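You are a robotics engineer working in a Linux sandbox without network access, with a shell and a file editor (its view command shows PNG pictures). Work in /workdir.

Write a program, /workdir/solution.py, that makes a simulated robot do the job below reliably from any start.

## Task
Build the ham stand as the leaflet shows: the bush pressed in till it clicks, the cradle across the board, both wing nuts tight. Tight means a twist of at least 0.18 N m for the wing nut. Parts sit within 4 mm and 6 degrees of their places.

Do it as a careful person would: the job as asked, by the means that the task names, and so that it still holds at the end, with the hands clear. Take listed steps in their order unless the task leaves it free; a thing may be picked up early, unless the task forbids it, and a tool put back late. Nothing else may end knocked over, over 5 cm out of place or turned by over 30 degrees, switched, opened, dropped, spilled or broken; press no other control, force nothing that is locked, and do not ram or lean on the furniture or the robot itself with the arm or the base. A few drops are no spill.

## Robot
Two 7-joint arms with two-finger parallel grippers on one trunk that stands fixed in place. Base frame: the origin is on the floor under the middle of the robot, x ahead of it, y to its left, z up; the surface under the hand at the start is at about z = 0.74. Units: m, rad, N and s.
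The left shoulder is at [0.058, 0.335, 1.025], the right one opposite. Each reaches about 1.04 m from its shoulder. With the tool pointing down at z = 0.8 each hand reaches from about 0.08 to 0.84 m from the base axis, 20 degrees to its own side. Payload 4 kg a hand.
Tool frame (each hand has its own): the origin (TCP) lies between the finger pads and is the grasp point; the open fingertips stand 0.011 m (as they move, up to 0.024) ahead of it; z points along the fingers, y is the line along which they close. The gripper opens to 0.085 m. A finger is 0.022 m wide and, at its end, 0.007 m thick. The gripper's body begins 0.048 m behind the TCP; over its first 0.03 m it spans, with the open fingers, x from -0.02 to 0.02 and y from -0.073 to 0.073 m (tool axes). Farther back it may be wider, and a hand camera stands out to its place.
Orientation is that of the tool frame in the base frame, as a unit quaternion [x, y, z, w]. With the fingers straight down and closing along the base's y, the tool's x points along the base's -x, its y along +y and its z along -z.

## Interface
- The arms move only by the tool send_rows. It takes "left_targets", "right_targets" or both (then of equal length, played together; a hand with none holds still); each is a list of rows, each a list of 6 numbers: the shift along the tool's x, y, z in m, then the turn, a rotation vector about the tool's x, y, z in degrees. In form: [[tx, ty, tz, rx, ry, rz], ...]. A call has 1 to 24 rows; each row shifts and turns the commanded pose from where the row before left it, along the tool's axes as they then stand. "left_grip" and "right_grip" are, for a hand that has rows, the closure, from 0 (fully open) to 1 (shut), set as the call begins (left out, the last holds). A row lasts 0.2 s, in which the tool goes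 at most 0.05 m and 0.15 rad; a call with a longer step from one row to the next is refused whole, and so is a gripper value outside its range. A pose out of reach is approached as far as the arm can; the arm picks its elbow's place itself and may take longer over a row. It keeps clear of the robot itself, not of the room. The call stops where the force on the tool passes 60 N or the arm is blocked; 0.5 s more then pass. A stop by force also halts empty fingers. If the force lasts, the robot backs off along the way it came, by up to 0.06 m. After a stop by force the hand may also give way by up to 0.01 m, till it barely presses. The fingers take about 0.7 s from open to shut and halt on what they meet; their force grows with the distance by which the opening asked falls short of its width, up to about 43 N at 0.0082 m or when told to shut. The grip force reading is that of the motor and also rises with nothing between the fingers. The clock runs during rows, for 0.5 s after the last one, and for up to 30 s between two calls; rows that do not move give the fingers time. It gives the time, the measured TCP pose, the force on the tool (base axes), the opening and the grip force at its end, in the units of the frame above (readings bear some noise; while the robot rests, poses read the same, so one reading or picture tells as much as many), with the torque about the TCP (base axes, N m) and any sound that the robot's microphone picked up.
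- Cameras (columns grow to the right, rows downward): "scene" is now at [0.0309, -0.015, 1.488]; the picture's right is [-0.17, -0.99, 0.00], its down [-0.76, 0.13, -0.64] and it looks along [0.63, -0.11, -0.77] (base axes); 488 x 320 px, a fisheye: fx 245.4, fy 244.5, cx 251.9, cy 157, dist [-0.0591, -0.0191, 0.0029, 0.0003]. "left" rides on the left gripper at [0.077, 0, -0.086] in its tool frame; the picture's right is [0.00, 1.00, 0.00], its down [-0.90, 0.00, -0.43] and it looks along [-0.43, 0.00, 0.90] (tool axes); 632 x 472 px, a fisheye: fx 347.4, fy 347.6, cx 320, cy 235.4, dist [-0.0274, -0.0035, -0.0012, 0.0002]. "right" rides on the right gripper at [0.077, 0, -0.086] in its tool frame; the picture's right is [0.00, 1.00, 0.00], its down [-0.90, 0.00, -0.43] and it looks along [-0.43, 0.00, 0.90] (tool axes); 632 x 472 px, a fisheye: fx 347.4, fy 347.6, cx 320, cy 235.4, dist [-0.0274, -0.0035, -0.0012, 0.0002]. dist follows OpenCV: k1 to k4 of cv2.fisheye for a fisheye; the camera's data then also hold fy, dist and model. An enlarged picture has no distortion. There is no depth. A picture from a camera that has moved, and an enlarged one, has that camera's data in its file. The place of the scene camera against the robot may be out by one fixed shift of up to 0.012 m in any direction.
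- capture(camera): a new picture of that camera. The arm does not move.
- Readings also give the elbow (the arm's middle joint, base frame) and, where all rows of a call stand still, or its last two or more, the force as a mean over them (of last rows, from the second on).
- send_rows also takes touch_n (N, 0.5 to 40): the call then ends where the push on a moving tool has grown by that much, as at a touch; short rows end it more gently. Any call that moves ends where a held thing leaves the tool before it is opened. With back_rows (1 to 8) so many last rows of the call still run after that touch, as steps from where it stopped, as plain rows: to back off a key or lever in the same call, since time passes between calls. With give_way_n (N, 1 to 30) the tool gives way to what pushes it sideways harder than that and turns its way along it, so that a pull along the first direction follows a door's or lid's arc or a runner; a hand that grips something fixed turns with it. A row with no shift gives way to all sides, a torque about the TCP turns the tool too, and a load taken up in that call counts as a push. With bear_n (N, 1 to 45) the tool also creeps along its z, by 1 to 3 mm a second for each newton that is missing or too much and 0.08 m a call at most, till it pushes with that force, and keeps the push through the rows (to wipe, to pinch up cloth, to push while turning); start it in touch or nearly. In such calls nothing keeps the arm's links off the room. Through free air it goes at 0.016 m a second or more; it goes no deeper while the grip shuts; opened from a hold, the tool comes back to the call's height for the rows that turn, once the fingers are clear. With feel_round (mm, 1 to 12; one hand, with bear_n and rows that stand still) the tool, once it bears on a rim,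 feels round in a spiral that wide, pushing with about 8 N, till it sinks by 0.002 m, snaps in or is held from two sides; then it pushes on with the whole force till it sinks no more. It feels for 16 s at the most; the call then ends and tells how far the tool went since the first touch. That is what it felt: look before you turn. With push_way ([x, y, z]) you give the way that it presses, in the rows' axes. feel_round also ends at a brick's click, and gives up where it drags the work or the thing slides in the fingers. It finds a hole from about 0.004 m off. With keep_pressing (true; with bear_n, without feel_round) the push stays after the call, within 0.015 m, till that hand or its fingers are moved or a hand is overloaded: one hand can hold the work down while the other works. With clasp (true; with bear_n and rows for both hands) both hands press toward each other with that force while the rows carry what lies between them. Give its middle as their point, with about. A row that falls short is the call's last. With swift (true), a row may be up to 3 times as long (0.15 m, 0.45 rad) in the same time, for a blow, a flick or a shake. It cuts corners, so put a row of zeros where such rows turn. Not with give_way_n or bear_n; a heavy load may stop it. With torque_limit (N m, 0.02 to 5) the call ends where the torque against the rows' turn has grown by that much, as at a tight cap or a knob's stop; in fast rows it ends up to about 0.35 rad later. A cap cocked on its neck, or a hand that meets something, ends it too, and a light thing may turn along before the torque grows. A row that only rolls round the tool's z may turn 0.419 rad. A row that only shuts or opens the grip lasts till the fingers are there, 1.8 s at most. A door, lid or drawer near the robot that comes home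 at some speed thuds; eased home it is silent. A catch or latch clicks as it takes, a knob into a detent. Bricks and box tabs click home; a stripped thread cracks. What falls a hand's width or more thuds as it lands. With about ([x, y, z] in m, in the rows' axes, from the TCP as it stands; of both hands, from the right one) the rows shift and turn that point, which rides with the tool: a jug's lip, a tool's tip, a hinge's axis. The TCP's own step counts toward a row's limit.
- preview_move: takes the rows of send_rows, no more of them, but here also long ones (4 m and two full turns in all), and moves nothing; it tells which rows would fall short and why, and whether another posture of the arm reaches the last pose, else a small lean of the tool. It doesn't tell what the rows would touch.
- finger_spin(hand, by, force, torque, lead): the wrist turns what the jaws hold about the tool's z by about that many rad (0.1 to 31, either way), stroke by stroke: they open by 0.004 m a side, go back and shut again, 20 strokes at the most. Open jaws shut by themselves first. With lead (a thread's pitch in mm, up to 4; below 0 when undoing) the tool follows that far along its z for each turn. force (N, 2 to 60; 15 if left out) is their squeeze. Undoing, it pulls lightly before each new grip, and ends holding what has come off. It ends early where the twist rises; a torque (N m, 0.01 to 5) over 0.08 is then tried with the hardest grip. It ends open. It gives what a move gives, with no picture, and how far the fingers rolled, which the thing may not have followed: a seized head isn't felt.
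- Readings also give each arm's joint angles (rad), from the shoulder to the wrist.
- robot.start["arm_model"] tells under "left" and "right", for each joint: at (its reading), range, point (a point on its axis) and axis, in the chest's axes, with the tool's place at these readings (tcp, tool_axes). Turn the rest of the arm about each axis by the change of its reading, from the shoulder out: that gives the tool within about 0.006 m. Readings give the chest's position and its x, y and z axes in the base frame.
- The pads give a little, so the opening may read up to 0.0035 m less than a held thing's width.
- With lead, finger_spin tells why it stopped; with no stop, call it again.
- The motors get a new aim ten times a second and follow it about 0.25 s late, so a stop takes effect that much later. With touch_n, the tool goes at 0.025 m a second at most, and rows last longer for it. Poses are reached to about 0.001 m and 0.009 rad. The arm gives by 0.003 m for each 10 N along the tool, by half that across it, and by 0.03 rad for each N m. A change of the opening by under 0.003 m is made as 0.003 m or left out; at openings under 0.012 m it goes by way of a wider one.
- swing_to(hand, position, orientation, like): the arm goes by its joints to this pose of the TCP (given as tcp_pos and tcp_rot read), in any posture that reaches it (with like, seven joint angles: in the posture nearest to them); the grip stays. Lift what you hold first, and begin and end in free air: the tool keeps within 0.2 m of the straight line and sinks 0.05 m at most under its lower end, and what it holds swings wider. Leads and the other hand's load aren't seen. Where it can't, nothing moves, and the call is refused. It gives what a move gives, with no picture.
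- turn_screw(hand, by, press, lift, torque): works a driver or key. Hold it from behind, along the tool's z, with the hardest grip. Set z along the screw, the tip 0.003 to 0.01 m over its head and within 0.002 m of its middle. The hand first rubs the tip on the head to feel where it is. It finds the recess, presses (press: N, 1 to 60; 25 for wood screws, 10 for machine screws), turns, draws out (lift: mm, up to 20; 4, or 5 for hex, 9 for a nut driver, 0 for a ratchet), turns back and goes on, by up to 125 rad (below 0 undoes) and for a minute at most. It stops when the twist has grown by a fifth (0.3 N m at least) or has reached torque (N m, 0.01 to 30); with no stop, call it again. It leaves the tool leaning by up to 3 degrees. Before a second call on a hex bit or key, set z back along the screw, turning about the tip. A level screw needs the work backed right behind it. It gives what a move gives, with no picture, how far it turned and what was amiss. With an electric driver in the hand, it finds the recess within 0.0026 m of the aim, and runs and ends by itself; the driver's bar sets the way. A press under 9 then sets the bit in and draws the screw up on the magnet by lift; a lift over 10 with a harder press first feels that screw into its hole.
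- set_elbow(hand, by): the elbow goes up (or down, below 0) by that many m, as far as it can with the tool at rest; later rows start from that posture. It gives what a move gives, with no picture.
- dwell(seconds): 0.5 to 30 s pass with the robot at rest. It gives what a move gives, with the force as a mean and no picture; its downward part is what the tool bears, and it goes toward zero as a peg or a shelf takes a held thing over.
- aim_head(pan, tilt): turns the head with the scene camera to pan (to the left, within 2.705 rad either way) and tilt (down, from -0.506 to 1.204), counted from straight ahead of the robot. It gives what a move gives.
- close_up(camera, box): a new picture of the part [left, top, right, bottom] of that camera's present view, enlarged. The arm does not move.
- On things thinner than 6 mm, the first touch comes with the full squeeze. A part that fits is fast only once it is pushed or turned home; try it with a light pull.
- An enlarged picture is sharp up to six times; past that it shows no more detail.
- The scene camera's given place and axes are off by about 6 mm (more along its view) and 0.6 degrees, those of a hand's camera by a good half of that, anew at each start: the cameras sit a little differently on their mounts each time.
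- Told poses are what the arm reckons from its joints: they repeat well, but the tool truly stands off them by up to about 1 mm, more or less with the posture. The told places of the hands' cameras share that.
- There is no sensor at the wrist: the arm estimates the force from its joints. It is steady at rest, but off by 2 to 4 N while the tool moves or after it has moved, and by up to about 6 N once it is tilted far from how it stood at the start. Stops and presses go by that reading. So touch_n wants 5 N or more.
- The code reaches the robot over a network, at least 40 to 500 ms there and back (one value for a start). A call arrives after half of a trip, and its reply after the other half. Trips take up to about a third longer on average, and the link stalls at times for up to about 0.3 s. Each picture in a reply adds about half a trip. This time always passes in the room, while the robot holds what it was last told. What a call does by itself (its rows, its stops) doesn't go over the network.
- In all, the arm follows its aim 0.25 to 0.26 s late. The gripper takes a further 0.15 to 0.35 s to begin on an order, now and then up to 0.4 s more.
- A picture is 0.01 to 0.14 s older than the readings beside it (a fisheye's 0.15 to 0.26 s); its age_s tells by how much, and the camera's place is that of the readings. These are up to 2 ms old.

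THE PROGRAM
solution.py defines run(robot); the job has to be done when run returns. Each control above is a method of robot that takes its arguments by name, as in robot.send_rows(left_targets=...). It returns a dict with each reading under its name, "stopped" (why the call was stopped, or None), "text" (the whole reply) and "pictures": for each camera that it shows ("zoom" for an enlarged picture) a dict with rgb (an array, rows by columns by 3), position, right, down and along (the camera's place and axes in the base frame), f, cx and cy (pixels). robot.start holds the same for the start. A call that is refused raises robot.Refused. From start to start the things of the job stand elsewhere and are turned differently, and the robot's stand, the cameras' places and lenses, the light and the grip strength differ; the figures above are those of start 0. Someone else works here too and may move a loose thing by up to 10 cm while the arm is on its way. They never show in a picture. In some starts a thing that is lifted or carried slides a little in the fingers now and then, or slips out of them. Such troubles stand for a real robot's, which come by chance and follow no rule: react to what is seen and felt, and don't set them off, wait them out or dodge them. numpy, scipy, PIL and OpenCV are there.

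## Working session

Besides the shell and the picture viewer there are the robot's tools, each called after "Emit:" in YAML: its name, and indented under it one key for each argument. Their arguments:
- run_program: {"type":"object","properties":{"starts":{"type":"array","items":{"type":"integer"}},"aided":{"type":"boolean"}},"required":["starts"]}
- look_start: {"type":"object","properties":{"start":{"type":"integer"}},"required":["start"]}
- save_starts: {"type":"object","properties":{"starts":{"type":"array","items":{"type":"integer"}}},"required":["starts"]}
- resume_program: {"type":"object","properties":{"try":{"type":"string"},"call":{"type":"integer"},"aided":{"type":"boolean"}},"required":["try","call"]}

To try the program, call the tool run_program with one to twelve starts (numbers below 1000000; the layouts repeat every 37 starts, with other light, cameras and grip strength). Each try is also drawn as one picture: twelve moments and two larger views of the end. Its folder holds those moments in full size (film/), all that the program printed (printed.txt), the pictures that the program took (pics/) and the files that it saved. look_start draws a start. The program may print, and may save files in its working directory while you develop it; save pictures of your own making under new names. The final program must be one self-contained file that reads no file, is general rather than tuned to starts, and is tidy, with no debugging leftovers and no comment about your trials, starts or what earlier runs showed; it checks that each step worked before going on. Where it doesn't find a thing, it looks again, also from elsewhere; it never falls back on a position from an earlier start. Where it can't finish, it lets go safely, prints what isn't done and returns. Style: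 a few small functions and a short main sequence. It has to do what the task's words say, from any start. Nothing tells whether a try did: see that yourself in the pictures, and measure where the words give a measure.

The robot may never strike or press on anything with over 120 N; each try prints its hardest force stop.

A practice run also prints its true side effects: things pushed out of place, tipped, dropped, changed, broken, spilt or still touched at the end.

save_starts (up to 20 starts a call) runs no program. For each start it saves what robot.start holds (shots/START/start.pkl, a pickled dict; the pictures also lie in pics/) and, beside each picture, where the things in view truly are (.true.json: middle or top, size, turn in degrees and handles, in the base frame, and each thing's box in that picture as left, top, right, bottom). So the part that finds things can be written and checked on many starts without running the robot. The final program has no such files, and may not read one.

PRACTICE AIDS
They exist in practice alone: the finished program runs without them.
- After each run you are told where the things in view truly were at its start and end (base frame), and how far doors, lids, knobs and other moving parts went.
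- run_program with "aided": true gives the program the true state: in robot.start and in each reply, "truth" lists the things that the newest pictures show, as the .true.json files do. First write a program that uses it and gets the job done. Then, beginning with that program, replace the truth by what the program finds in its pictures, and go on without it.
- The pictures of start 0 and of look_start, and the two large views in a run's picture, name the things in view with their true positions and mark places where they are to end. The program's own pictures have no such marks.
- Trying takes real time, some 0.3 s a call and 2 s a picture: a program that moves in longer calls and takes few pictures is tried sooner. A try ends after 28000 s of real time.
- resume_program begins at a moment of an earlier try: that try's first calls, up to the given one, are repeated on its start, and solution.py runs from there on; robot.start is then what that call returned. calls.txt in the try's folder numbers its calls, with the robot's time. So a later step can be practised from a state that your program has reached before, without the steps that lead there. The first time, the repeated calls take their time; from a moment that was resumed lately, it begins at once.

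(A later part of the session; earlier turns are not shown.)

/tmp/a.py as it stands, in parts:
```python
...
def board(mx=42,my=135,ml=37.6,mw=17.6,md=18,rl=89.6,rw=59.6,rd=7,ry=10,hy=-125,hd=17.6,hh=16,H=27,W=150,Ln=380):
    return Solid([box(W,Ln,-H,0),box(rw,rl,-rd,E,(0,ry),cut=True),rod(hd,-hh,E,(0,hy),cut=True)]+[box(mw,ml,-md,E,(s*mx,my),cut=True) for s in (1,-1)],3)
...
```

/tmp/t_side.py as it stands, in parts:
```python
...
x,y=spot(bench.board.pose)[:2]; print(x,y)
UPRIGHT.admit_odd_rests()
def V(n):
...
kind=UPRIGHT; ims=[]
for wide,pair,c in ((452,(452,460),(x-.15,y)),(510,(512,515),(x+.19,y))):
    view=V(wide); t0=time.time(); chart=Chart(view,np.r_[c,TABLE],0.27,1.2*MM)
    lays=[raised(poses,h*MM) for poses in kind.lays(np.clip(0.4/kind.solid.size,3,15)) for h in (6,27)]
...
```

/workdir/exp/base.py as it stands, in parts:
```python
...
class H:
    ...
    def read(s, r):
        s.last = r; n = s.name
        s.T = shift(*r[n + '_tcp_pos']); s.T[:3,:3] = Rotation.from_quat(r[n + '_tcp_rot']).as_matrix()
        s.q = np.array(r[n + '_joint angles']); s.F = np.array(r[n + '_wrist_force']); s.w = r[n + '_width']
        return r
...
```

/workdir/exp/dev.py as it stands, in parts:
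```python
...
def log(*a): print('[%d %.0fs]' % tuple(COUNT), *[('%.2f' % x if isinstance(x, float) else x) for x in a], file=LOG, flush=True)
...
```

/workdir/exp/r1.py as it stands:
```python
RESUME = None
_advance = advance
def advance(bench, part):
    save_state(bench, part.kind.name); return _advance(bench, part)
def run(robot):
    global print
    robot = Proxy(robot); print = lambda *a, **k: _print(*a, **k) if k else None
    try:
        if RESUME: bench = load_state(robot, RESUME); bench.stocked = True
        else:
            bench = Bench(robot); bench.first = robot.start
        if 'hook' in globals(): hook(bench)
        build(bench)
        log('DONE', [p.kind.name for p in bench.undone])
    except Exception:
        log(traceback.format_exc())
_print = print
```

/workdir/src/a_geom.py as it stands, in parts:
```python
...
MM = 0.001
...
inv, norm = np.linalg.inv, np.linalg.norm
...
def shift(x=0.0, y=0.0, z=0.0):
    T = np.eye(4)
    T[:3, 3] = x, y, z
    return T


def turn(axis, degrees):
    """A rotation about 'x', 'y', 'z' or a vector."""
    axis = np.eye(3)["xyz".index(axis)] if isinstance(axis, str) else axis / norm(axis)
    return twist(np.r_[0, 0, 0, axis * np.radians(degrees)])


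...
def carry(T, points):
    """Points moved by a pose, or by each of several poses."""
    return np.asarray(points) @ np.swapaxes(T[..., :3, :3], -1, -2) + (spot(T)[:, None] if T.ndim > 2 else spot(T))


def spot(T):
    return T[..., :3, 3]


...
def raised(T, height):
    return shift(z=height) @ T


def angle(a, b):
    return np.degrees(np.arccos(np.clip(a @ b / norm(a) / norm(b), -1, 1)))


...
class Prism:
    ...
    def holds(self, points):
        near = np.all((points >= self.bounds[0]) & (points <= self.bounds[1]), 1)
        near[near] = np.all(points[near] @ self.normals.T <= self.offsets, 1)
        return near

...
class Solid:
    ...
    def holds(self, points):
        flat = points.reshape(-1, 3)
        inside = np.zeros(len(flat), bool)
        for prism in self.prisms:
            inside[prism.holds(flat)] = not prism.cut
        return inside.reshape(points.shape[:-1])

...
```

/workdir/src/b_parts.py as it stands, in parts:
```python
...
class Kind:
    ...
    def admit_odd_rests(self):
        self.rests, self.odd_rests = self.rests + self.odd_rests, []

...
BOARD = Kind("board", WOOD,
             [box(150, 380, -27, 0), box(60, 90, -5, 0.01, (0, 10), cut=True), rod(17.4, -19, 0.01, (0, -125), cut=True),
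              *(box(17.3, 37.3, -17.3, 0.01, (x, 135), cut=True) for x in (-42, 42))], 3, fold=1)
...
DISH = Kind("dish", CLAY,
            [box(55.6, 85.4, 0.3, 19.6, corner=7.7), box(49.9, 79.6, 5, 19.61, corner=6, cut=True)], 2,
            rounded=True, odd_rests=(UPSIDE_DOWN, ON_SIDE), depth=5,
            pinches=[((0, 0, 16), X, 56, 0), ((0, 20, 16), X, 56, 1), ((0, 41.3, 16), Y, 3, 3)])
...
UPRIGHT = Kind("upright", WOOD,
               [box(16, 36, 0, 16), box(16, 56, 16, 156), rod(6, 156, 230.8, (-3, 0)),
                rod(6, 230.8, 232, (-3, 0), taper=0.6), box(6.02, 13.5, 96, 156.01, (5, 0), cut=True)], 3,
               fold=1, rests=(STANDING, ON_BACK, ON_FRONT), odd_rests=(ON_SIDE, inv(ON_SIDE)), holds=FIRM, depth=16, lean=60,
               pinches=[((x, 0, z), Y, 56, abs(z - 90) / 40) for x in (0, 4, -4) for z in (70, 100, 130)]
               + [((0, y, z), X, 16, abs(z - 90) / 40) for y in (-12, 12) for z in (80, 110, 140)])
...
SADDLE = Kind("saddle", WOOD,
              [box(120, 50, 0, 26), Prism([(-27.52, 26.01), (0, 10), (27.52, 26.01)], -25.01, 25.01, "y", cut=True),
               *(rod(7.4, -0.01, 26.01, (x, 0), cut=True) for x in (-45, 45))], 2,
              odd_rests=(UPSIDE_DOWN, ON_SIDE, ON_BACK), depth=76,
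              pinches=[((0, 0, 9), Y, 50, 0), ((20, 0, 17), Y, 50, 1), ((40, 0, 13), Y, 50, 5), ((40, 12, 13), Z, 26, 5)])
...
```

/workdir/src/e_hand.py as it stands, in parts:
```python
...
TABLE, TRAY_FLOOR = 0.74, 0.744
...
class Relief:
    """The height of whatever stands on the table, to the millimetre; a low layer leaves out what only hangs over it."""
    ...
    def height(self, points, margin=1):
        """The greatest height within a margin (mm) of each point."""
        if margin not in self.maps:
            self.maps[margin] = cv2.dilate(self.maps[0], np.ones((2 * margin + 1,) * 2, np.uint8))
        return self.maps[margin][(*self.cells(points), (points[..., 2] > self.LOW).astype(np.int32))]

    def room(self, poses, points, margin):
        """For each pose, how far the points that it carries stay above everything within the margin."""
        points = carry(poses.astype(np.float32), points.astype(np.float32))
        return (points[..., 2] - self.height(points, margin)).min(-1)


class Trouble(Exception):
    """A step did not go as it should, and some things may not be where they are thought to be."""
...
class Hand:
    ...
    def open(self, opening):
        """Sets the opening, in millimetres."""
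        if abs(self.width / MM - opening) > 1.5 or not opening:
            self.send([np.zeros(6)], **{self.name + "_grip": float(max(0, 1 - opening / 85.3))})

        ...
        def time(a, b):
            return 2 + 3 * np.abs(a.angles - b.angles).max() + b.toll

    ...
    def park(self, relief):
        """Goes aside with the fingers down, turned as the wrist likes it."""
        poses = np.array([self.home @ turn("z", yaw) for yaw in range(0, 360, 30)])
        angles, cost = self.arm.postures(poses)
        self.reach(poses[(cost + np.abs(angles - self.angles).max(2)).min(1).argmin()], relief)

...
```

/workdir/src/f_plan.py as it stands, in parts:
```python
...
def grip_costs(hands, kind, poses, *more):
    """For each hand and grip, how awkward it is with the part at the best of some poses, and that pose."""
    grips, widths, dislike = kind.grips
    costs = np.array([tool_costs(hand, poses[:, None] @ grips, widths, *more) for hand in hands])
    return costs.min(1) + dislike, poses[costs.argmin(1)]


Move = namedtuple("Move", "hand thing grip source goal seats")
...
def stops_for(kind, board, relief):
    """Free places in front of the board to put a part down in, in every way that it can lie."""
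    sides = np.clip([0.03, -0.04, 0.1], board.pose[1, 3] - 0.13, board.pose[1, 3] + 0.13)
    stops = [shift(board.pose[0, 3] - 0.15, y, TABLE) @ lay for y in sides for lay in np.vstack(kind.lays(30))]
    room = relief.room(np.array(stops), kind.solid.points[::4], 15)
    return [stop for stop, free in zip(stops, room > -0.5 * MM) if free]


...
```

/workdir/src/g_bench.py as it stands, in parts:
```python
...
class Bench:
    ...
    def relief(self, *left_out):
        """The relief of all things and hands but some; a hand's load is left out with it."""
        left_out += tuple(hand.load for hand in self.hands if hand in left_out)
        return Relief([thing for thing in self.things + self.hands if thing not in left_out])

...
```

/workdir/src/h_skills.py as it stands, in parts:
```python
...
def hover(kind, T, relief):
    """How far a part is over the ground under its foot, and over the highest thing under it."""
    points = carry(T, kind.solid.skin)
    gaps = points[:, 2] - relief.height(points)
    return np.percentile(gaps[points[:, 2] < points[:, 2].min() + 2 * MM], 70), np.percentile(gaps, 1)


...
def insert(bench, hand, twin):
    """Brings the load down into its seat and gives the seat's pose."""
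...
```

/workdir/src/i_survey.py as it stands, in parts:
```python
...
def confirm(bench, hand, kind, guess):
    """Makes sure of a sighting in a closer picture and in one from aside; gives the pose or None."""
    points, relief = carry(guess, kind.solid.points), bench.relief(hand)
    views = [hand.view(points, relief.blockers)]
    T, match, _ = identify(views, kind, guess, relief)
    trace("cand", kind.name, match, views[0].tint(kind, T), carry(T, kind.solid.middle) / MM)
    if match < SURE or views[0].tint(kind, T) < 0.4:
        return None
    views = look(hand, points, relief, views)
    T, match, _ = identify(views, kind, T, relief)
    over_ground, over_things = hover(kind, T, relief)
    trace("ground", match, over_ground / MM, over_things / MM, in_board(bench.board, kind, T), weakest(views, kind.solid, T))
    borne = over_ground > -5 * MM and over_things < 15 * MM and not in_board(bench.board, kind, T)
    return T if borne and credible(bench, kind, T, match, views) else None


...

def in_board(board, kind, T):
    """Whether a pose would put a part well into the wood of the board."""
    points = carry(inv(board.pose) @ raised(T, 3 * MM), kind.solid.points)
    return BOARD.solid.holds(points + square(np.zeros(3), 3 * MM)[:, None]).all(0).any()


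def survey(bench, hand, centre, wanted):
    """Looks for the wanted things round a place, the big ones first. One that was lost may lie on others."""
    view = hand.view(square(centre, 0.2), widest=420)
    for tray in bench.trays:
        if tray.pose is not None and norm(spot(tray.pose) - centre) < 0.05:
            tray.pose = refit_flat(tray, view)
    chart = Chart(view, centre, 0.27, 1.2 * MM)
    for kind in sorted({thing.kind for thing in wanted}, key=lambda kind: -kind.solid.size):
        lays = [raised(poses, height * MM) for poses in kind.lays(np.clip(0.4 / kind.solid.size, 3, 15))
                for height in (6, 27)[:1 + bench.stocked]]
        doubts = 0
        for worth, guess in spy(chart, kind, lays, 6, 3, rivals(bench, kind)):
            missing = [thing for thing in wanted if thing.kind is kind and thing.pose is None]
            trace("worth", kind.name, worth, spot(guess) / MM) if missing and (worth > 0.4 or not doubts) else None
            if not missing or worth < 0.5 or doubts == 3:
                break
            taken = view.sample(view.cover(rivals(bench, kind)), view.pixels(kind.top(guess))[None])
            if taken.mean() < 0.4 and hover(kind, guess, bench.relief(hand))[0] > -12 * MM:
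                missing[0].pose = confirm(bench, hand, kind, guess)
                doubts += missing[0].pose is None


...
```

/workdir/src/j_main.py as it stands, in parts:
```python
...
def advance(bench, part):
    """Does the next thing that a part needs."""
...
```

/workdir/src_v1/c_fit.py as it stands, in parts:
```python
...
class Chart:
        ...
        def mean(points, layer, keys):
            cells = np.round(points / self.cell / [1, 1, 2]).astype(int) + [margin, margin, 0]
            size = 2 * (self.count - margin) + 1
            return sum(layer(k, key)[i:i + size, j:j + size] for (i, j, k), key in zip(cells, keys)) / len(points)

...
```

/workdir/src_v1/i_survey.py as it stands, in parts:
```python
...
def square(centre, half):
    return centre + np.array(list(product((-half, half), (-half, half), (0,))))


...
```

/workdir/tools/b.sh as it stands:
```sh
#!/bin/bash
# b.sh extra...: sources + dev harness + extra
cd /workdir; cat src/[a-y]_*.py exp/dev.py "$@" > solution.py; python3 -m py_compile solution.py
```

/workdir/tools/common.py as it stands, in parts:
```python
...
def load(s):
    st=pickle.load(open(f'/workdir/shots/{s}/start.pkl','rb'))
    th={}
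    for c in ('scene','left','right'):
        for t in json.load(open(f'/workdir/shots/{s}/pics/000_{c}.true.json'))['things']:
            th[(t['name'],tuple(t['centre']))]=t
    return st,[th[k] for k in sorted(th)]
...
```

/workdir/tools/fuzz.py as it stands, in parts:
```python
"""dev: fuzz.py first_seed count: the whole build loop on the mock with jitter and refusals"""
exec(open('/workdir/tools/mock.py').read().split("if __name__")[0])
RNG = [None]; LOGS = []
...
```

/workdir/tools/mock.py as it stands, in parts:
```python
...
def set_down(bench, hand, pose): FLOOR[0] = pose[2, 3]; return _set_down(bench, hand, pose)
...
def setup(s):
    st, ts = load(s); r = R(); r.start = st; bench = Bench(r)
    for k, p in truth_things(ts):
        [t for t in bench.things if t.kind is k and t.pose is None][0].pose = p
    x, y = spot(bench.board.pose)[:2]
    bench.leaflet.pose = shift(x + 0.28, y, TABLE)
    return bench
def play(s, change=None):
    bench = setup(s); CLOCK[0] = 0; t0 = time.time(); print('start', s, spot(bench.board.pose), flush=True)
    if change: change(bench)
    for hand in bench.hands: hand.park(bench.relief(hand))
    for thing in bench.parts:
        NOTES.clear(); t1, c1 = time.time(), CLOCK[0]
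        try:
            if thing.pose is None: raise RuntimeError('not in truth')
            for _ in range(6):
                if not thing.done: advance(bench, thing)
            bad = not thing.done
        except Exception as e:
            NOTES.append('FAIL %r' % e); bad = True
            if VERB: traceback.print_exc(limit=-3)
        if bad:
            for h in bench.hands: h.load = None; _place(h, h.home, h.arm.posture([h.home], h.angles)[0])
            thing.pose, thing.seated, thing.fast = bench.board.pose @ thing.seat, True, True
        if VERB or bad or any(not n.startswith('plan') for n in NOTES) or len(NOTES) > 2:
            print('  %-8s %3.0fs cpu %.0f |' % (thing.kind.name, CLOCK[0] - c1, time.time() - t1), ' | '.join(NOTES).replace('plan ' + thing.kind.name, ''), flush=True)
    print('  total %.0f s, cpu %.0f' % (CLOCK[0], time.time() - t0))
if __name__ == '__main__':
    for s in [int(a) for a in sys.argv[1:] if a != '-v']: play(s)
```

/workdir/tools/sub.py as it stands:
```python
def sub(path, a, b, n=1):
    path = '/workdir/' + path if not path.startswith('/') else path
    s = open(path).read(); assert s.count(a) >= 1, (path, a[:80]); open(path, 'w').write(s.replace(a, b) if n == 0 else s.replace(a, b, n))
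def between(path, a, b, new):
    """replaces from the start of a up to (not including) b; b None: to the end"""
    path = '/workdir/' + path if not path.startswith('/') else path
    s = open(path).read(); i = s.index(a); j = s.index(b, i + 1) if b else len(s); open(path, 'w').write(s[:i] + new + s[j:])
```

View /workdir/view/a.png

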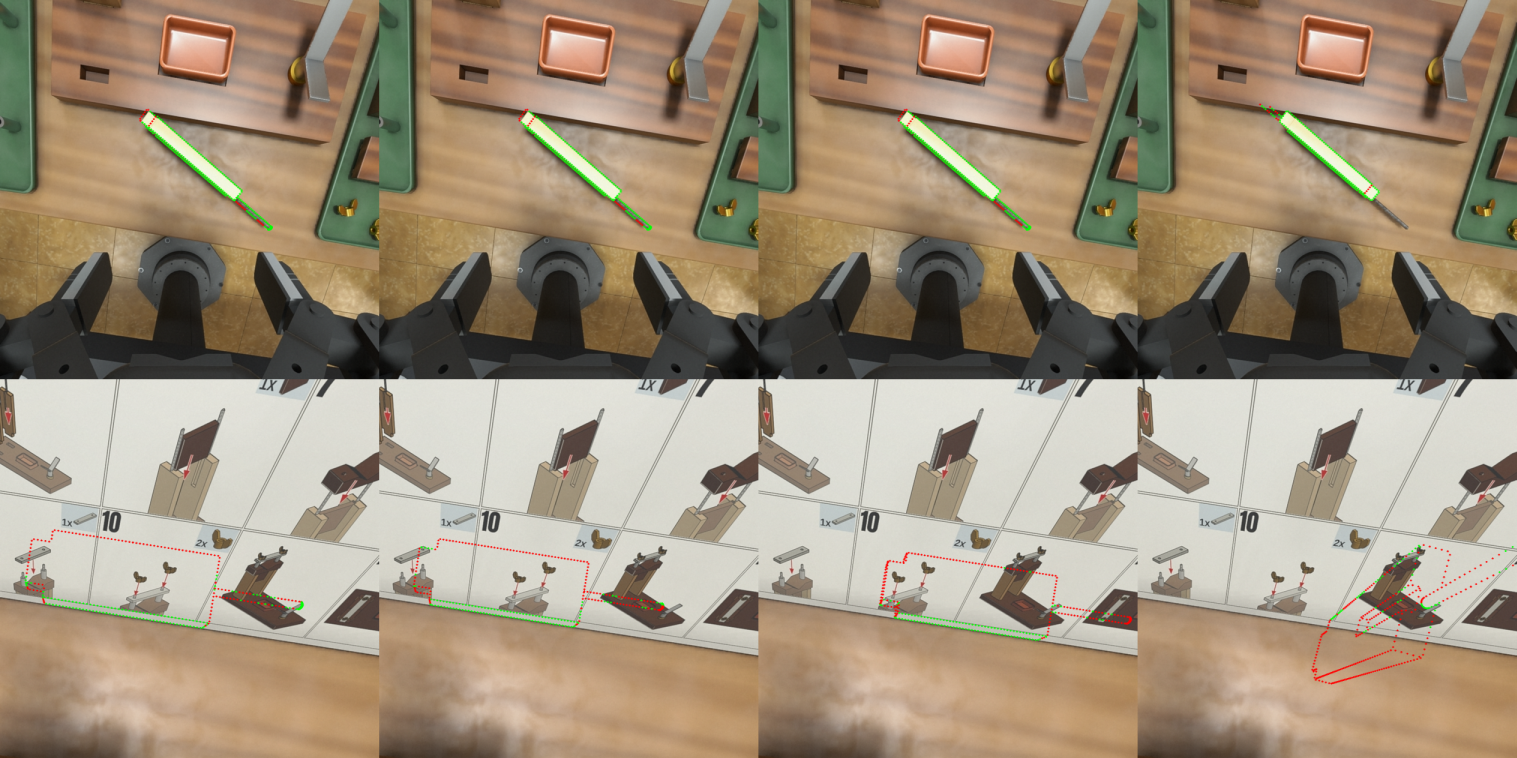

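```bash
cd /workdir; sed -e 's/^UPRIGHT.admit_odd_rests()/bench.leaflet.pose=shift(float(sys.argv[1]),y,TABLE)/' -e 's/((452,(452,460),(x-.15,y)),(510,(512,515),(x+.19,y)))/((510,(512,515),(x+.19,y)),)/' -e "s/^    view=V(wide);/    view=V(wide); view.blockers=view.blockers[:2];/" /tmp/t_side.py > /tmp/t_side2.py
cat > /tmp/t_odd.py <<'E'
exec(open('/workdir/tools/mock.py').read().split("if __name__")[0])
rng=np.random.default_rng(int(sys.argv[1]))
for kind,idx in ((UPRIGHT,4),(SADDLE,6),(DISH,0)):
    odd=list(kind.odd_rests); kind.admit_odd_rests()
    for ri,rest in enumerate(odd):
      for rep in range(2):
        s=int(rng.integers(20)); bench=setup(s); bench.stocked=True
        if any(p.pose is None for p in bench.parts): continue
        for p in bench.parts[:idx]: p.pose=bench.board.pose@p.seat; p.seated=p.fast=True
        thing=bench.parts[idx]; thing.pose=None; rel=bench.relief(*bench.hands)
        while True:
            T=shift(*spot(bench.board.pose)[:2]+rng.uniform([-0.22,-0.35],[0.0,0.35]),TABLE)@turn('z',rng.uniform(0,360))@rest
            g=-rel.room(T[None],kind.solid.points,1)[0]; T=raised(T,g)
            if hover(kind,T,rel)[0]<1*MM and g<0.03: break
        thing.pose=T
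        for hand in bench.hands: hand.park(bench.relief(hand))
        NOTES.clear(); t1=time.time()
        try:
            for _ in range(6):
                if not thing.done: advance(bench,thing)
        except Exception as e: NOTES.append('FAIL %r'%e)
        print(kind.name,ri,'start',s,spot(T),'DONE' if thing.done else 'NOT','cpu %.0f'%(time.time()-t1),' | '.join(NOTES).replace('plan '+kind.name,''),flush=True)
E
(for x in 0.985 0.995; do timeout 250 python3 /tmp/t_side2.py $x; done > /tmp/s2.txt 2>&1 & timeout 550 python3 /tmp/t_odd.py 1 > /tmp/odd.txt 2>&1; wait); cat /tmp/s2.txt /tmp/odd.txt
```

```text
0.675 0.07
spy 17s
510 worth 0.60 match 0.84 weakest 0.51 [0.917 0.082 0.766] [-1. -0. -0.] [-10.245 -92.472] 3s
510 worth 0.56 match 0.80 weakest 0.44 [0.913 0.079 0.78 ] [-1.  0.  0.] [ 14.379 -67.945] 7s
510 worth 0.55 match 0.89 weakest 0.03 [0.723 0.133 0.805] [ 1. -0.  0.] [  29.781 -110.228] 4s
510 worth 0.54 match 0.93 weakest 0.08 [ 0.921 -0.003  0.755] [-0.95  -0.288 -0.123] [ -17.671 -104.99 ] 3s
0.675 0.07
spy 17s
510 worth 0.60 match 0.87 weakest 0.54 [0.922 0.078 0.751] [-1. -0.  0.] [-15.389 -96.265] 2s
510 worth 0.56 match 0.81 weakest 0.52 [0.917 0.078 0.766] [-1. -0.  0.] [ 10.195 -72.127] 2s
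510 worth 0.55 match 0.89 weakest 0.03 [0.723 0.133 0.805] [ 1. -0.  0.] [  29.781 -110.228] 3s
510 worth 0.54 match 0.90 weakest 0.53 [0.921 0.001 0.759] [-1.  0. -0.] [ -7.148 -88.021] 2s
upright 0 start 9 [0.475 0.169 0.768] DONE cpu 6  left 16 541 True 2.6 15.0 75.0
upright 0 start 10 [ 0.423 -0.014  0.768] DONE cpu 2  left 16 543 True 2.6 15.0 75.0
upright 1 start 10 [0.606 0.361 0.768] DONE cpu 5  left 16 450 False 8.2 0.0 0.0 |  right 16 442 True 2.3 30.0 60.0
upright 1 start 5 [0.708 0.242 0.795] DONE cpu 3  left 16 442 True 2.9 30.0 60.0
saddle 0 start 6 [0.467 0.128 0.766] NOT cpu 9  left 50 0 True inf 0.0 180.0 | FAIL Trouble('no hand gets at the saddle')
saddle 0 start 16 [0.402 0.118 0.766] DONE cpu 10  right 50 206 False 12.9 45.0 45.0 |  left 50 171 True 4.8 75.0 15.0
saddle 1 start 19 [0.546 0.118 0.765] DONE cpu 11  left 26 1260 False 23.1 15.0 75.0 |  left 50 111 True 5.2 75.0 15.0
saddle 1 start 19 [0.665 0.419 0.765] DONE cpu 9  left 26 1062 False 22.6 30.0 60.0 |  left 50 171 True 4.6 75.0 15.0
saddle 2 start 9 [0.48  0.166 0.8  ] DONE cpu 2  left 50 139 True 6.2 90.0 0.0
saddle 2 start 17 [ 0.489 -0.116  0.803] DONE cpu 2  left 50 477 True 5.6 60.0 30.0
```

```bash
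cd /workdir; python3 - <<'E'
import sys; sys.path.insert(0,'tools')
from sub import sub, between
between('src/i_survey.py','def in_board(','def survey(',
'''def buried(board, kind, T, relief):
    """Whether a pose would put a part well into the wood of the board, or for the most part under other things."""
    points = carry(raised(T, 3 * MM), kind.solid.points)
    in_wood = BOARD.solid.holds(carry(inv(board.pose), points) + square(np.zeros(3), 3 * MM)[:, None]).all(0).any()
    return in_wood or np.median(points[:, 2] - relief.height(points)) < -3 * MM


''')
sub('src/i_survey.py','in_board(bench.board, kind, T)','buried(bench.board, kind, T, relief)',0)
E
sed -i "s|'%.0fs'%(time.time()-t0))\$|buried(bench.board,kind,T,rel))|" /tmp/t_side2.py
sed -i 's/for kind,idx in .*/for kind,idx in ([((DISH,0),),((SADDLE,6),)][int(sys.argv[2])]):/; s/range(2):/range(int(sys.argv[3])):/' /tmp/t_odd.py
(timeout 250 python3 /tmp/t_side2.py 0.99 > /tmp/s2.txt 2>&1; timeout 250 python3 /tmp/t_odd.py 2 0 5 > /tmp/odd0.txt 2>&1 ) & timeout 400 python3 /tmp/t_odd.py 3 1 6 > /tmp/odd.txt 2>&1; wait; cat /tmp/s2.txt /tmp/odd0.txt /tmp/odd.txt
```

```text
0.675 0.07
spy 16s
510 worth 0.60 match 0.89 weakest 0.59 [0.92  0.081 0.756] [-1. -0. -0.] [-15.356 -97.685] True
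510 worth 0.56 match 0.74 weakest 0.42 [0.914 0.076 0.776] [-1.  0.  0.] [ 15.398 -65.476] False
510 worth 0.55 match 0.89 weakest 0.03 [0.723 0.133 0.805] [ 1. -0.  0.] [  29.781 -110.228] False
510 worth 0.54 match 0.94 weakest 0.53 [ 0.922 -0.001  0.756] [-1.  0. -0.] [ -19.964 -102.291] True
saddle 0 start 16 [ 0.376 -0.027  0.766] DONE cpu 11  right 50 211 False 12.9 45.0 45.0 |  left 50 171 True 4.8 75.0 15.0
saddle 0 start 1 [0.418 0.174 0.766] DONE cpu 9  right 50 54 False 13.5 30.0 60.0 |  left 50 171 True 4.8 75.0 15.0
saddle 0 start 17 [0.405 0.501 0.766] DONE cpu 10  left 50 206 False 13.6 45.0 45.0 |  left 50 139 True 3.9 90.0 0.0
saddle 0 start 5 [0.417 0.079 0.766] DONE cpu 9  right 50 43 False 12.9 15.0 75.0 |  left 50 111 True 4.6 75.0 15.0
saddle 0 start 5 [0.47  0.165 0.766] DONE cpu 9  right 50 54 False 12.6 30.0 60.0 |  left 50 111 True 4.6 75.0 15.0
saddle 0 start 3 [0.483 0.007 0.766] DONE cpu 9  right 50 43 False 12.2 15.0 75.0 |  left 50 111 True 4.2 75.0 15.0
saddle 1 start 14 [0.442 0.129 0.765] DONE cpu 16  left 26 1002 False 30.8 0.0 90.0 |  right 50 356 False 11.2 45.0 45.0 |  left 50 149 True 1.4 0.0 0.0
saddle 1 start 15 [0.58  0.001 0.765] DONE cpu 9  right 26 1038 False 22.8 15.0 75.0 |  left 50 111 True 4.6 75.0 15.0
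saddle 1 start 1 [0.48  0.353 0.768] DONE cpu 15  left 26 1078 False 31.2 45.0 45.0 |  right 50 356 False 10.9 45.0 45.0 |  left 50 137 True 1.4 0.0 0.0
saddle 1 start 1 [0.53  0.39  0.768] DONE cpu 8  left 26 1096 False 24.5 60.0 30.0 |  left 50 171 True 4.8 75.0 15.0
saddle 1 start 16 [ 0.448 -0.091  0.765] DONE cpu 9  left 26 1200 False 23.1 60.0 30.0 | WEAK saddle one view |  left 50 171 True 4.9 75.0 15.0
saddle 1 start 14 [ 0.529 -0.319  0.768] DONE cpu 15  right 26 1061 False 29.2 30.0 60.0 |  right 50 356 False 11.2 45.0 45.0 |  left 50 149 True 1.4 0.0 0.0
saddle 2 start 18 [ 0.617 -0.207  0.803] DONE cpu 10  right 50 113 False 11.4 75.0 15.0 |  left 50 137 True 1.8 0.0 0.0
saddle 2 start 7 [ 0.561 -0.058  0.8  ] DONE cpu 9  right 50 206 False 12.5 45.0 45.0 |  left 50 111 True 4.2 75.0 15.0
saddle 2 start 3 [0.499 0.335 0.803] DONE cpu 2  left 50 111 True 4.4 75.0 15.0
saddle 2 start 6 [ 0.38  -0.023  0.8  ] DONE cpu 8  right 50 113 False 11.0 75.0 15.0 |  left 50 137 True 1.3 0.0 0.0
saddle 2 start 5 [0.532 0.485 0.803] DONE cpu 9  left 26 1152 False 20.2 0.0 0.0 |  left 50 111 True 4.6 75.0 15.0
saddle 2 start 4 [0.506 0.179 0.8  ] DONE cpu 9  left 26 1152 False 20.0 0.0 0.0 |  left 50 111 True 4.5 75.0 15.0
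```

```bash
cd /workdir; python3 - <<'E'
import sys; sys.path.insert(0,'tools')
from sub import sub, between
between('src/i_survey.py','def buried(','def survey(',
'''def buried(bench, kind, T):
    """Whether a pose would put a part well into the wood of the board, or under the leaflet."""
    points = carry(raised(T, 3 * MM), kind.solid.points)
    in_wood = BOARD.solid.holds(carry(inv(bench.board.pose), points) + square(np.zeros(3), 3 * MM)[:, None]).all(0).any()
    return in_wood or np.mean(points[:, 2] + 3 * MM < Relief([bench.leaflet]).height(points)) > 0.2


''')
sub('src/i_survey.py','buried(bench.board, kind, T, relief)','buried(bench, kind, T)',0)
E
sed -i "s|buried(bench.board,kind,T,rel)|buried(bench,kind,T)|" /tmp/t_side2.py
sed -i 's/<1\*MM and g/<2.2*MM and g/' /tmp/t_odd.py
timeout 250 python3 /tmp/t_side2.py 0.99 > /tmp/s2.txt 2>&1 &  timeout 200 python3 /tmp/t_odd.py 2 0 5 > /tmp/odd0.txt 2>&1 ;  wait; cat /tmp/s2.txt /tmp/odd0.txt; ls runs/06[4-9]* runs/07*; cat exp/now.py
```

```text
0.675 0.07
spy 15s
510 worth 0.60 match 0.89 weakest 0.59 [0.92  0.081 0.756] [-1. -0. -0.] [-15.356 -97.685] True
510 worth 0.56 match 0.74 weakest 0.42 [0.914 0.076 0.776] [-1.  0.  0.] [ 15.398 -65.476] True
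510 worth 0.55 match 0.89 weakest 0.03 [0.723 0.133 0.805] [ 1. -0.  0.] [  29.781 -110.228] False
510 worth 0.54 match 0.94 weakest 0.53 [ 0.922 -0.001  0.756] [-1.  0. -0.] [ -19.964 -102.291] True
dish 0 start 16 [ 0.367 -0.138  0.76 ] DONE cpu 9  right 56 36 False 17.8 15.0 75.0 |  left 56 161 True 4.5 75.0 15.0
dish 0 start 5 [0.618 0.298 0.787] DONE cpu 7  left 56 36 False 17.3 15.0 75.0 |  right 56 161 True 4.8 75.0 15.0
dish 0 start 0 [0.581 0.078 0.76 ] DONE cpu 7  right 56 36 False 16.4 15.0 75.0 |  left 56 161 True 4.0 75.0 15.0
dish 0 start 3 [ 0.626 -0.107  0.787] DONE cpu 8  right 56 36 False 16.2 15.0 75.0 |  left 56 161 True 3.9 75.0 15.0
dish 0 start 4 [0.592 0.171 0.787] DONE cpu 7  left 56 36 False 16.6 15.0 75.0 |  right 56 161 True 4.0 75.0 15.0
dish 1 start 9 [0.526 0.092 0.783] DONE cpu 2  left 56 221 True 4.9 75.0 15.0
dish 1 start 4 [0.61  0.154 0.81 ] DONE cpu 2  left 56 221 True 4.1 75.0 15.0
dish 1 start 8 [0.456 0.299 0.783] DONE cpu 2  left 56 257 True 6.3 45.0 45.0
dish 1 start 15 [0.665 0.097 0.81 ] DONE cpu 2  right 56 109 True 5.9 45.0 45.0
dish 1 start 10 [ 0.69  -0.051  0.81 ] DONE cpu 2  right 56 137 True 4.9 60.0 30.0
runs/064_start34:
calls.txt
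film
film.png
log.txt
now.pkl
pics
printed.txt
solution.py

runs/065_start34:
calls.txt
film
film.png
log.txt
now.pkl
pics
printed.txt
solution.py

runs/066_start34:
calls.txt
film
film.png
log.txt
now.pkl
pics
printed.txt
solution.py

runs/067_start34:
calls.txt
film
film.png
log.txt
now.pkl
pics
printed.txt
solution.py

runs/068_start34:
calls.txt
film
film.png
log.txt
now.pkl
pics
printed.txt
solution.py

runs/069_start34:
calls.txt
film
film.png
log.txt
now.pkl
pics
printed.txt
solution.py

runs/070_start34:
calls.txt
film
film.png
log.txt
now.pkl
pics
printed.txt
solution.py

runs/071_start34:
calls.txt
film
film.png
log.txt
now.pkl
pics
printed.txt
solution.py

runs/072_start34:
calls.txt
film
film.png
log.txt
now.pkl
pics
printed.txt
solution.py

runs/073_start34:
calls.txt
film
film.png
log.txt
now.pkl
pics
printed.txt
solution.py

runs/074_start34:
calls.txt
film
film.png
log.txt
now.pkl
pics
printed.txt
solution.py

runs/075_start34:
calls.txt
film
film.png
log.txt
now.pkl
pics
printed.txt
solution.py

runs/076_start34:
calls.txt
film
film.png
log.txt
pics
printed.txt
solution.py
def run(robot):
    r = robot.dwell(seconds=0.5)
    p = robot.capture(camera='scene')
    r['truth'] = p.get('truth')
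    pickle.dump(r, open('now.pkl', 'wb'))
    log('\n'.join(l for l in robot.start['text'].splitlines() if not l.startswith(('right', 'chest', 'head')))[:1500])
    log('stopped:', robot.start.get('stopped'), 'after dwell', r['left_tcp_pos'])
    for t in p.get('truth') or []:
        if t['name'] in ('upright', 'ham stand board'): log(t['name'], t['centre'], t['yaw'], t['tilt'])
```

```bash
cd /workdir; cat > exp/odd.py <<'E'
def detour(bench, thing, which):
    """dev: lays a part down in an odd rest, then forgets it"""
    kind = thing.kind; keep = kind.rests, kind.odd_rests; target = kind.odd_rests[which]; kind.admit_odd_rests()
    def there(T): return min(angle((T @ S)[2, :3], target[2, :3]) for S in kind.twins) < 10
    try:
        for _ in range(5):
            if there(thing.pose): break
            hands, relief = bench.hands, bench.relief(thing, *bench.hands)
            taking, sources = grip_costs(hands, kind, thing.pose @ kind.twins, relief)
            stops = stops_for(kind, bench.board, relief)
            ends = [grip_costs(hands, kind, stop @ kind.twins, relief) for stop in stops]
            putting = np.array([c for c, _ in ends]); goal = np.array([there(s) for s in stops]); left = np.where(goal, 0, np.inf)
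            for _ in range(3):
                onward = (putting + left[:, None, None]).min(0)
                left = np.where(goal, 0, (putting + onward).min((1, 2)) + 5)
            total = taking + putting + left[:, None, None]
            end, h, grip = np.unravel_index(total.argmin(), total.shape); log('DETOUR', kind.name, total.min(), goal[end])
            move = Move(hands[h], thing, grip, sources[h, grip], ends[end][1][h, grip], False)
            if pick(bench, move): set_down(bench, move.hand, move.goal); thing.shunned.clear()
    finally:
        kind.rests, kind.odd_rests = keep
    log('DETOUR done', thing.pose[2, :3], spot(thing.pose))
    thing.pose = shift(*spot(thing.pose)[:2] + [0.04, 0.05], 0.8) @ kind.rests[-1]
    raise Trouble('staged fall', thing)
def which_start(bench):
    return min((34, 15, 23), key=lambda s: norm(np.array(pickle.load(open('/workdir/shots/%d/start.pkl' % s, 'rb'))['left_tcp_pos']) - bench.first['left_tcp_pos']))
TODO, SLIDES = {}, {}
def hook(bench):
    s = which_start(bench); log('START', s)
    TODO.update({34: {6: 0}, 15: {0: 0, 3: 0}, 23: {6: 1}}[s]); SLIDES.update({34: {(4, True): 40}, 15: {}, 23: {(3, True): 28, (4, False): 45}}[s])
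_advance2 = advance
def advance(bench, part):
    i = bench.parts.index(part)
    if i in TODO and part.pose is not None: return detour(bench, part, TODO.pop(i))
    return _advance2(bench, part)
_pick = pick
def pick(bench, move):
    ok = _pick(bench, move); key = (bench.parts.index(move.thing), bool(move.seats))
    if ok and key in SLIDES:
        move.hand.in_hand = move.hand.in_hand @ shift(z=SLIDES.pop(key) * MM); log('STAGED slide', key)
    return ok
E
echo "RESUME=None" > exp/_resume.py; tools/b.sh exp/r1.py exp/odd.py exp/_resume.py; timeout 300 python3 tools/mock.py 3 12 | tail
```

```text
start 3 [0.675 0.02  0.767]
  total 914 s, cpu 48
start 12 [0.675 0.02  0.767]
  total 952 s, cpu 35
```

Emit:
run_program:
  starts: [34,15,23]
  aided: true

```text
start 34: the program ran to its end; ended at 2571 s after 1259 calls; force stops 0; side effects: none; picture: runs/077_start34/film.png
truly, at the start (base frame, m): ham stand board middle [0.675, 0.07, 0.753], turned -90.0 degrees; upright middle [0.609, 0.471, 0.752], turned -88.0 degrees; spacer sleeve middle [0.549, 0.321, 0.759], turned -88.0 degrees; upright middle [0.612, 0.385, 0.752], turned -88.0 degrees; spacer sleeve middle [0.679, 0.326, 0.759], turned -88.0 degrees; brace panel middle [0.59, -0.215, 0.758], turned 89.0 degrees; hoof saddle middle [0.71, -0.199, 0.757], turned -90.0 degrees; clamp bar middle [0.71, -0.267, 0.756], turned -90.0 degrees; hip cradle middle [0.665, -0.367, 0.763], turned 9.0 degrees; drip dish middle [0.588, -0.323, 0.754], turned -1.0 degrees; wing nut middle [0.516, -0.188, 0.751], turned 117.0 degrees; wing nut middle [0.492, -0.248, 0.751], turned 12.0 degrees; swivel bush middle [0.488, -0.353, 0.755], turned -128.0 degrees; green spares tray middle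 [0.625, -0.265, 0.751], turned -90.0 degrees; green parts tray middle [0.616, 0.408, 0.746], turned -88.0 degrees
truly, at the end (base frame, m): ham stand board middle [0.697, 0.073, 0.753], turned -97.0 degrees; upright middle [0.755, 0.203, 0.867], turned -98.0 degrees; spacer sleeve middle [0.759, 0.202, 0.948], turned 17.0 degrees; upright middle [0.673, 0.212, 0.867], turned 82.0 degrees; spacer sleeve middle [0.67, 0.212, 0.948], turned -88.0 degrees; brace panel middle [0.714, 0.208, 0.876], turned 83.0 degrees; hoof saddle middle [0.714, 0.207, 0.92], turned 84.0 degrees; clamp bar middle [0.714, 0.207, 0.967], turned -96.0 degrees; hip cradle middle [0.682, -0.05, 0.797], turned 83.0 degrees; drip dish middle [0.699, 0.083, 0.771], turned -97.0 degrees; wing nut middle [0.758, 0.202, 0.981], turned 90.0 degrees; wing nut middle [0.67, 0.213, 0.981], turned 137.0 degrees; swivel bush middle [0.682, -0.051, 0.765], turned 35.0 degrees; green parts tray middle [0.616, 0.408, 0.746], turned -88.0 degrees; green spares tray middle [0.625, -0.265, 0.751], turned -90.0 degrees

start 15: the program ran to its end; ended at 2788 s after 1187 calls; force stops 0; side effects: none; picture: runs/077_start15/film.png
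truly, at the start (base frame, m): ham stand board middle [0.725, 0.12, 0.753], turned -90.0 degrees; upright middle [0.652, 0.53, 0.752], turned -85.0 degrees; spacer sleeve middle [0.6, 0.377, 0.759], turned -85.0 degrees; upright middle [0.659, 0.444, 0.752], turned -85.0 degrees; spacer sleeve middle [0.729, 0.388, 0.759], turned -85.0 degrees; brace panel middle [0.64, -0.165, 0.758], turned -42.0 degrees; hoof saddle middle [0.76, -0.149, 0.757], turned -90.0 degrees; clamp bar middle [0.76, -0.217, 0.756], turned -90.0 degrees; hip cradle middle [0.901, -0.262, 0.778], turned -22.0 degrees; drip dish middle [0.64, -0.273, 0.754], turned 0.0 degrees; wing nut middle [0.574, -0.134, 0.751], turned -71.0 degrees; wing nut middle [0.571, -0.2, 0.751], turned 158.0 degrees; swivel bush middle [0.522, -0.276, 0.755], turned 165.0 degrees; green spares tray middle [0.675, -0.215, 0.751], turned -90.0 degrees; green parts tray middle [0.663, 0.467, 0.746], turned -85.0 degrees
truly, at the end (base frame, m): ham stand board middle [0.725, 0.12, 0.753], turned -90.0 degrees; upright middle [0.683, 0.254, 0.867], turned 89.0 degrees; spacer sleeve middle [0.681, 0.254, 0.948], turned -84.0 degrees; upright middle [0.767, 0.255, 0.867], turned -91.0 degrees; spacer sleeve middle [0.77, 0.255, 0.948], turned -78.0 degrees; brace panel middle [0.725, 0.255, 0.876], turned 90.0 degrees; hoof saddle middle [0.725, 0.254, 0.92], turned -89.0 degrees; clamp bar middle [0.725, 0.255, 0.967], turned -89.0 degrees; hip cradle middle [0.725, -0.005, 0.797], turned 90.0 degrees; drip dish middle [0.724, 0.13, 0.771], turned 89.0 degrees; wing nut middle [0.68, 0.255, 0.981], turned 80.0 degrees; wing nut middle [0.77, 0.255, 0.981], turned 122.0 degrees; swivel bush middle [0.725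, -0.005, 0.765], turned 77.0 degrees; green parts tray middle [0.663, 0.467, 0.746], turned -85.0 degrees

start 23: the program ran to its end; ended at 1646 s after 743 calls; force stops 0; side effects: none; picture: runs/077_start23/film.png
truly, at the start (base frame, m): ham stand board middle [0.625, 0.07, 0.753], turned -90.0 degrees; upright middle [0.557, 0.469, 0.752], turned -87.0 degrees; spacer sleeve middle [0.498, 0.318, 0.759], turned -87.0 degrees; upright middle [0.56, 0.383, 0.752], turned -87.0 degrees; spacer sleeve middle [0.628, 0.324, 0.759], turned -87.0 degrees; brace panel middle [0.564, -0.213, 0.758], turned 108.0 degrees; hoof saddle middle [0.684, -0.203, 0.757], turned -93.0 degrees; clamp bar middle [0.681, -0.271, 0.756], turned -93.0 degrees; hip cradle middle [0.677, -0.337, 0.783], turned -93.0 degrees; drip dish middle [0.558, -0.321, 0.754], turned -3.0 degrees; wing nut middle [0.502, -0.216, 0.751], turned -18.0 degrees; wing nut middle [0.478, -0.261, 0.754], turned -93.0 degrees; swivel bush middle [0.458, -0.341, 0.755], turned 121.0 degrees; green spares tray middle [0.596, -0.265, 0.751], turned -93.0 degrees; green parts tray middle [0.564, 0.405, 0.746], turned -87.0 degrees; ham stand leaflet middle [0.895, 0.2, 0.873], turned -77.0 degrees
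truly, at the end (base frame, m): ham stand board middle [0.625, 0.07, 0.753], turned -90.0 degrees; upright middle [0.667, 0.205, 0.867], turned -90.0 degrees; spacer sleeve middle [0.67, 0.204, 0.948], turned -23.0 degrees; upright middle [0.583, 0.204, 0.867], turned 90.0 degrees; spacer sleeve middle [0.58, 0.204, 0.948], turned -99.0 degrees; brace panel middle [0.625, 0.204, 0.876], turned 90.0 degrees; hoof saddle middle [0.625, 0.204, 0.92], turned -90.0 degrees; clamp bar middle [0.625, 0.204, 0.967], turned -90.0 degrees; hip cradle middle [0.625, -0.055, 0.797], turned -90.0 degrees; drip dish middle [0.626, 0.079, 0.771], turned 90.0 degrees; wing nut middle [0.5, -0.215, 0.751], turned -18.0 degrees; wing nut middle [0.67, 0.205, 0.987], turned 59.0 degrees; swivel bush middle [0.625, -0.055, 0.765], turned -87.0 degrees; green parts tray middle [0.564, 0.406, 0.746], turned -87.0 degrees; green spares tray middle [0.596, -0.266, 0.751], turned -93.0 degrees
```

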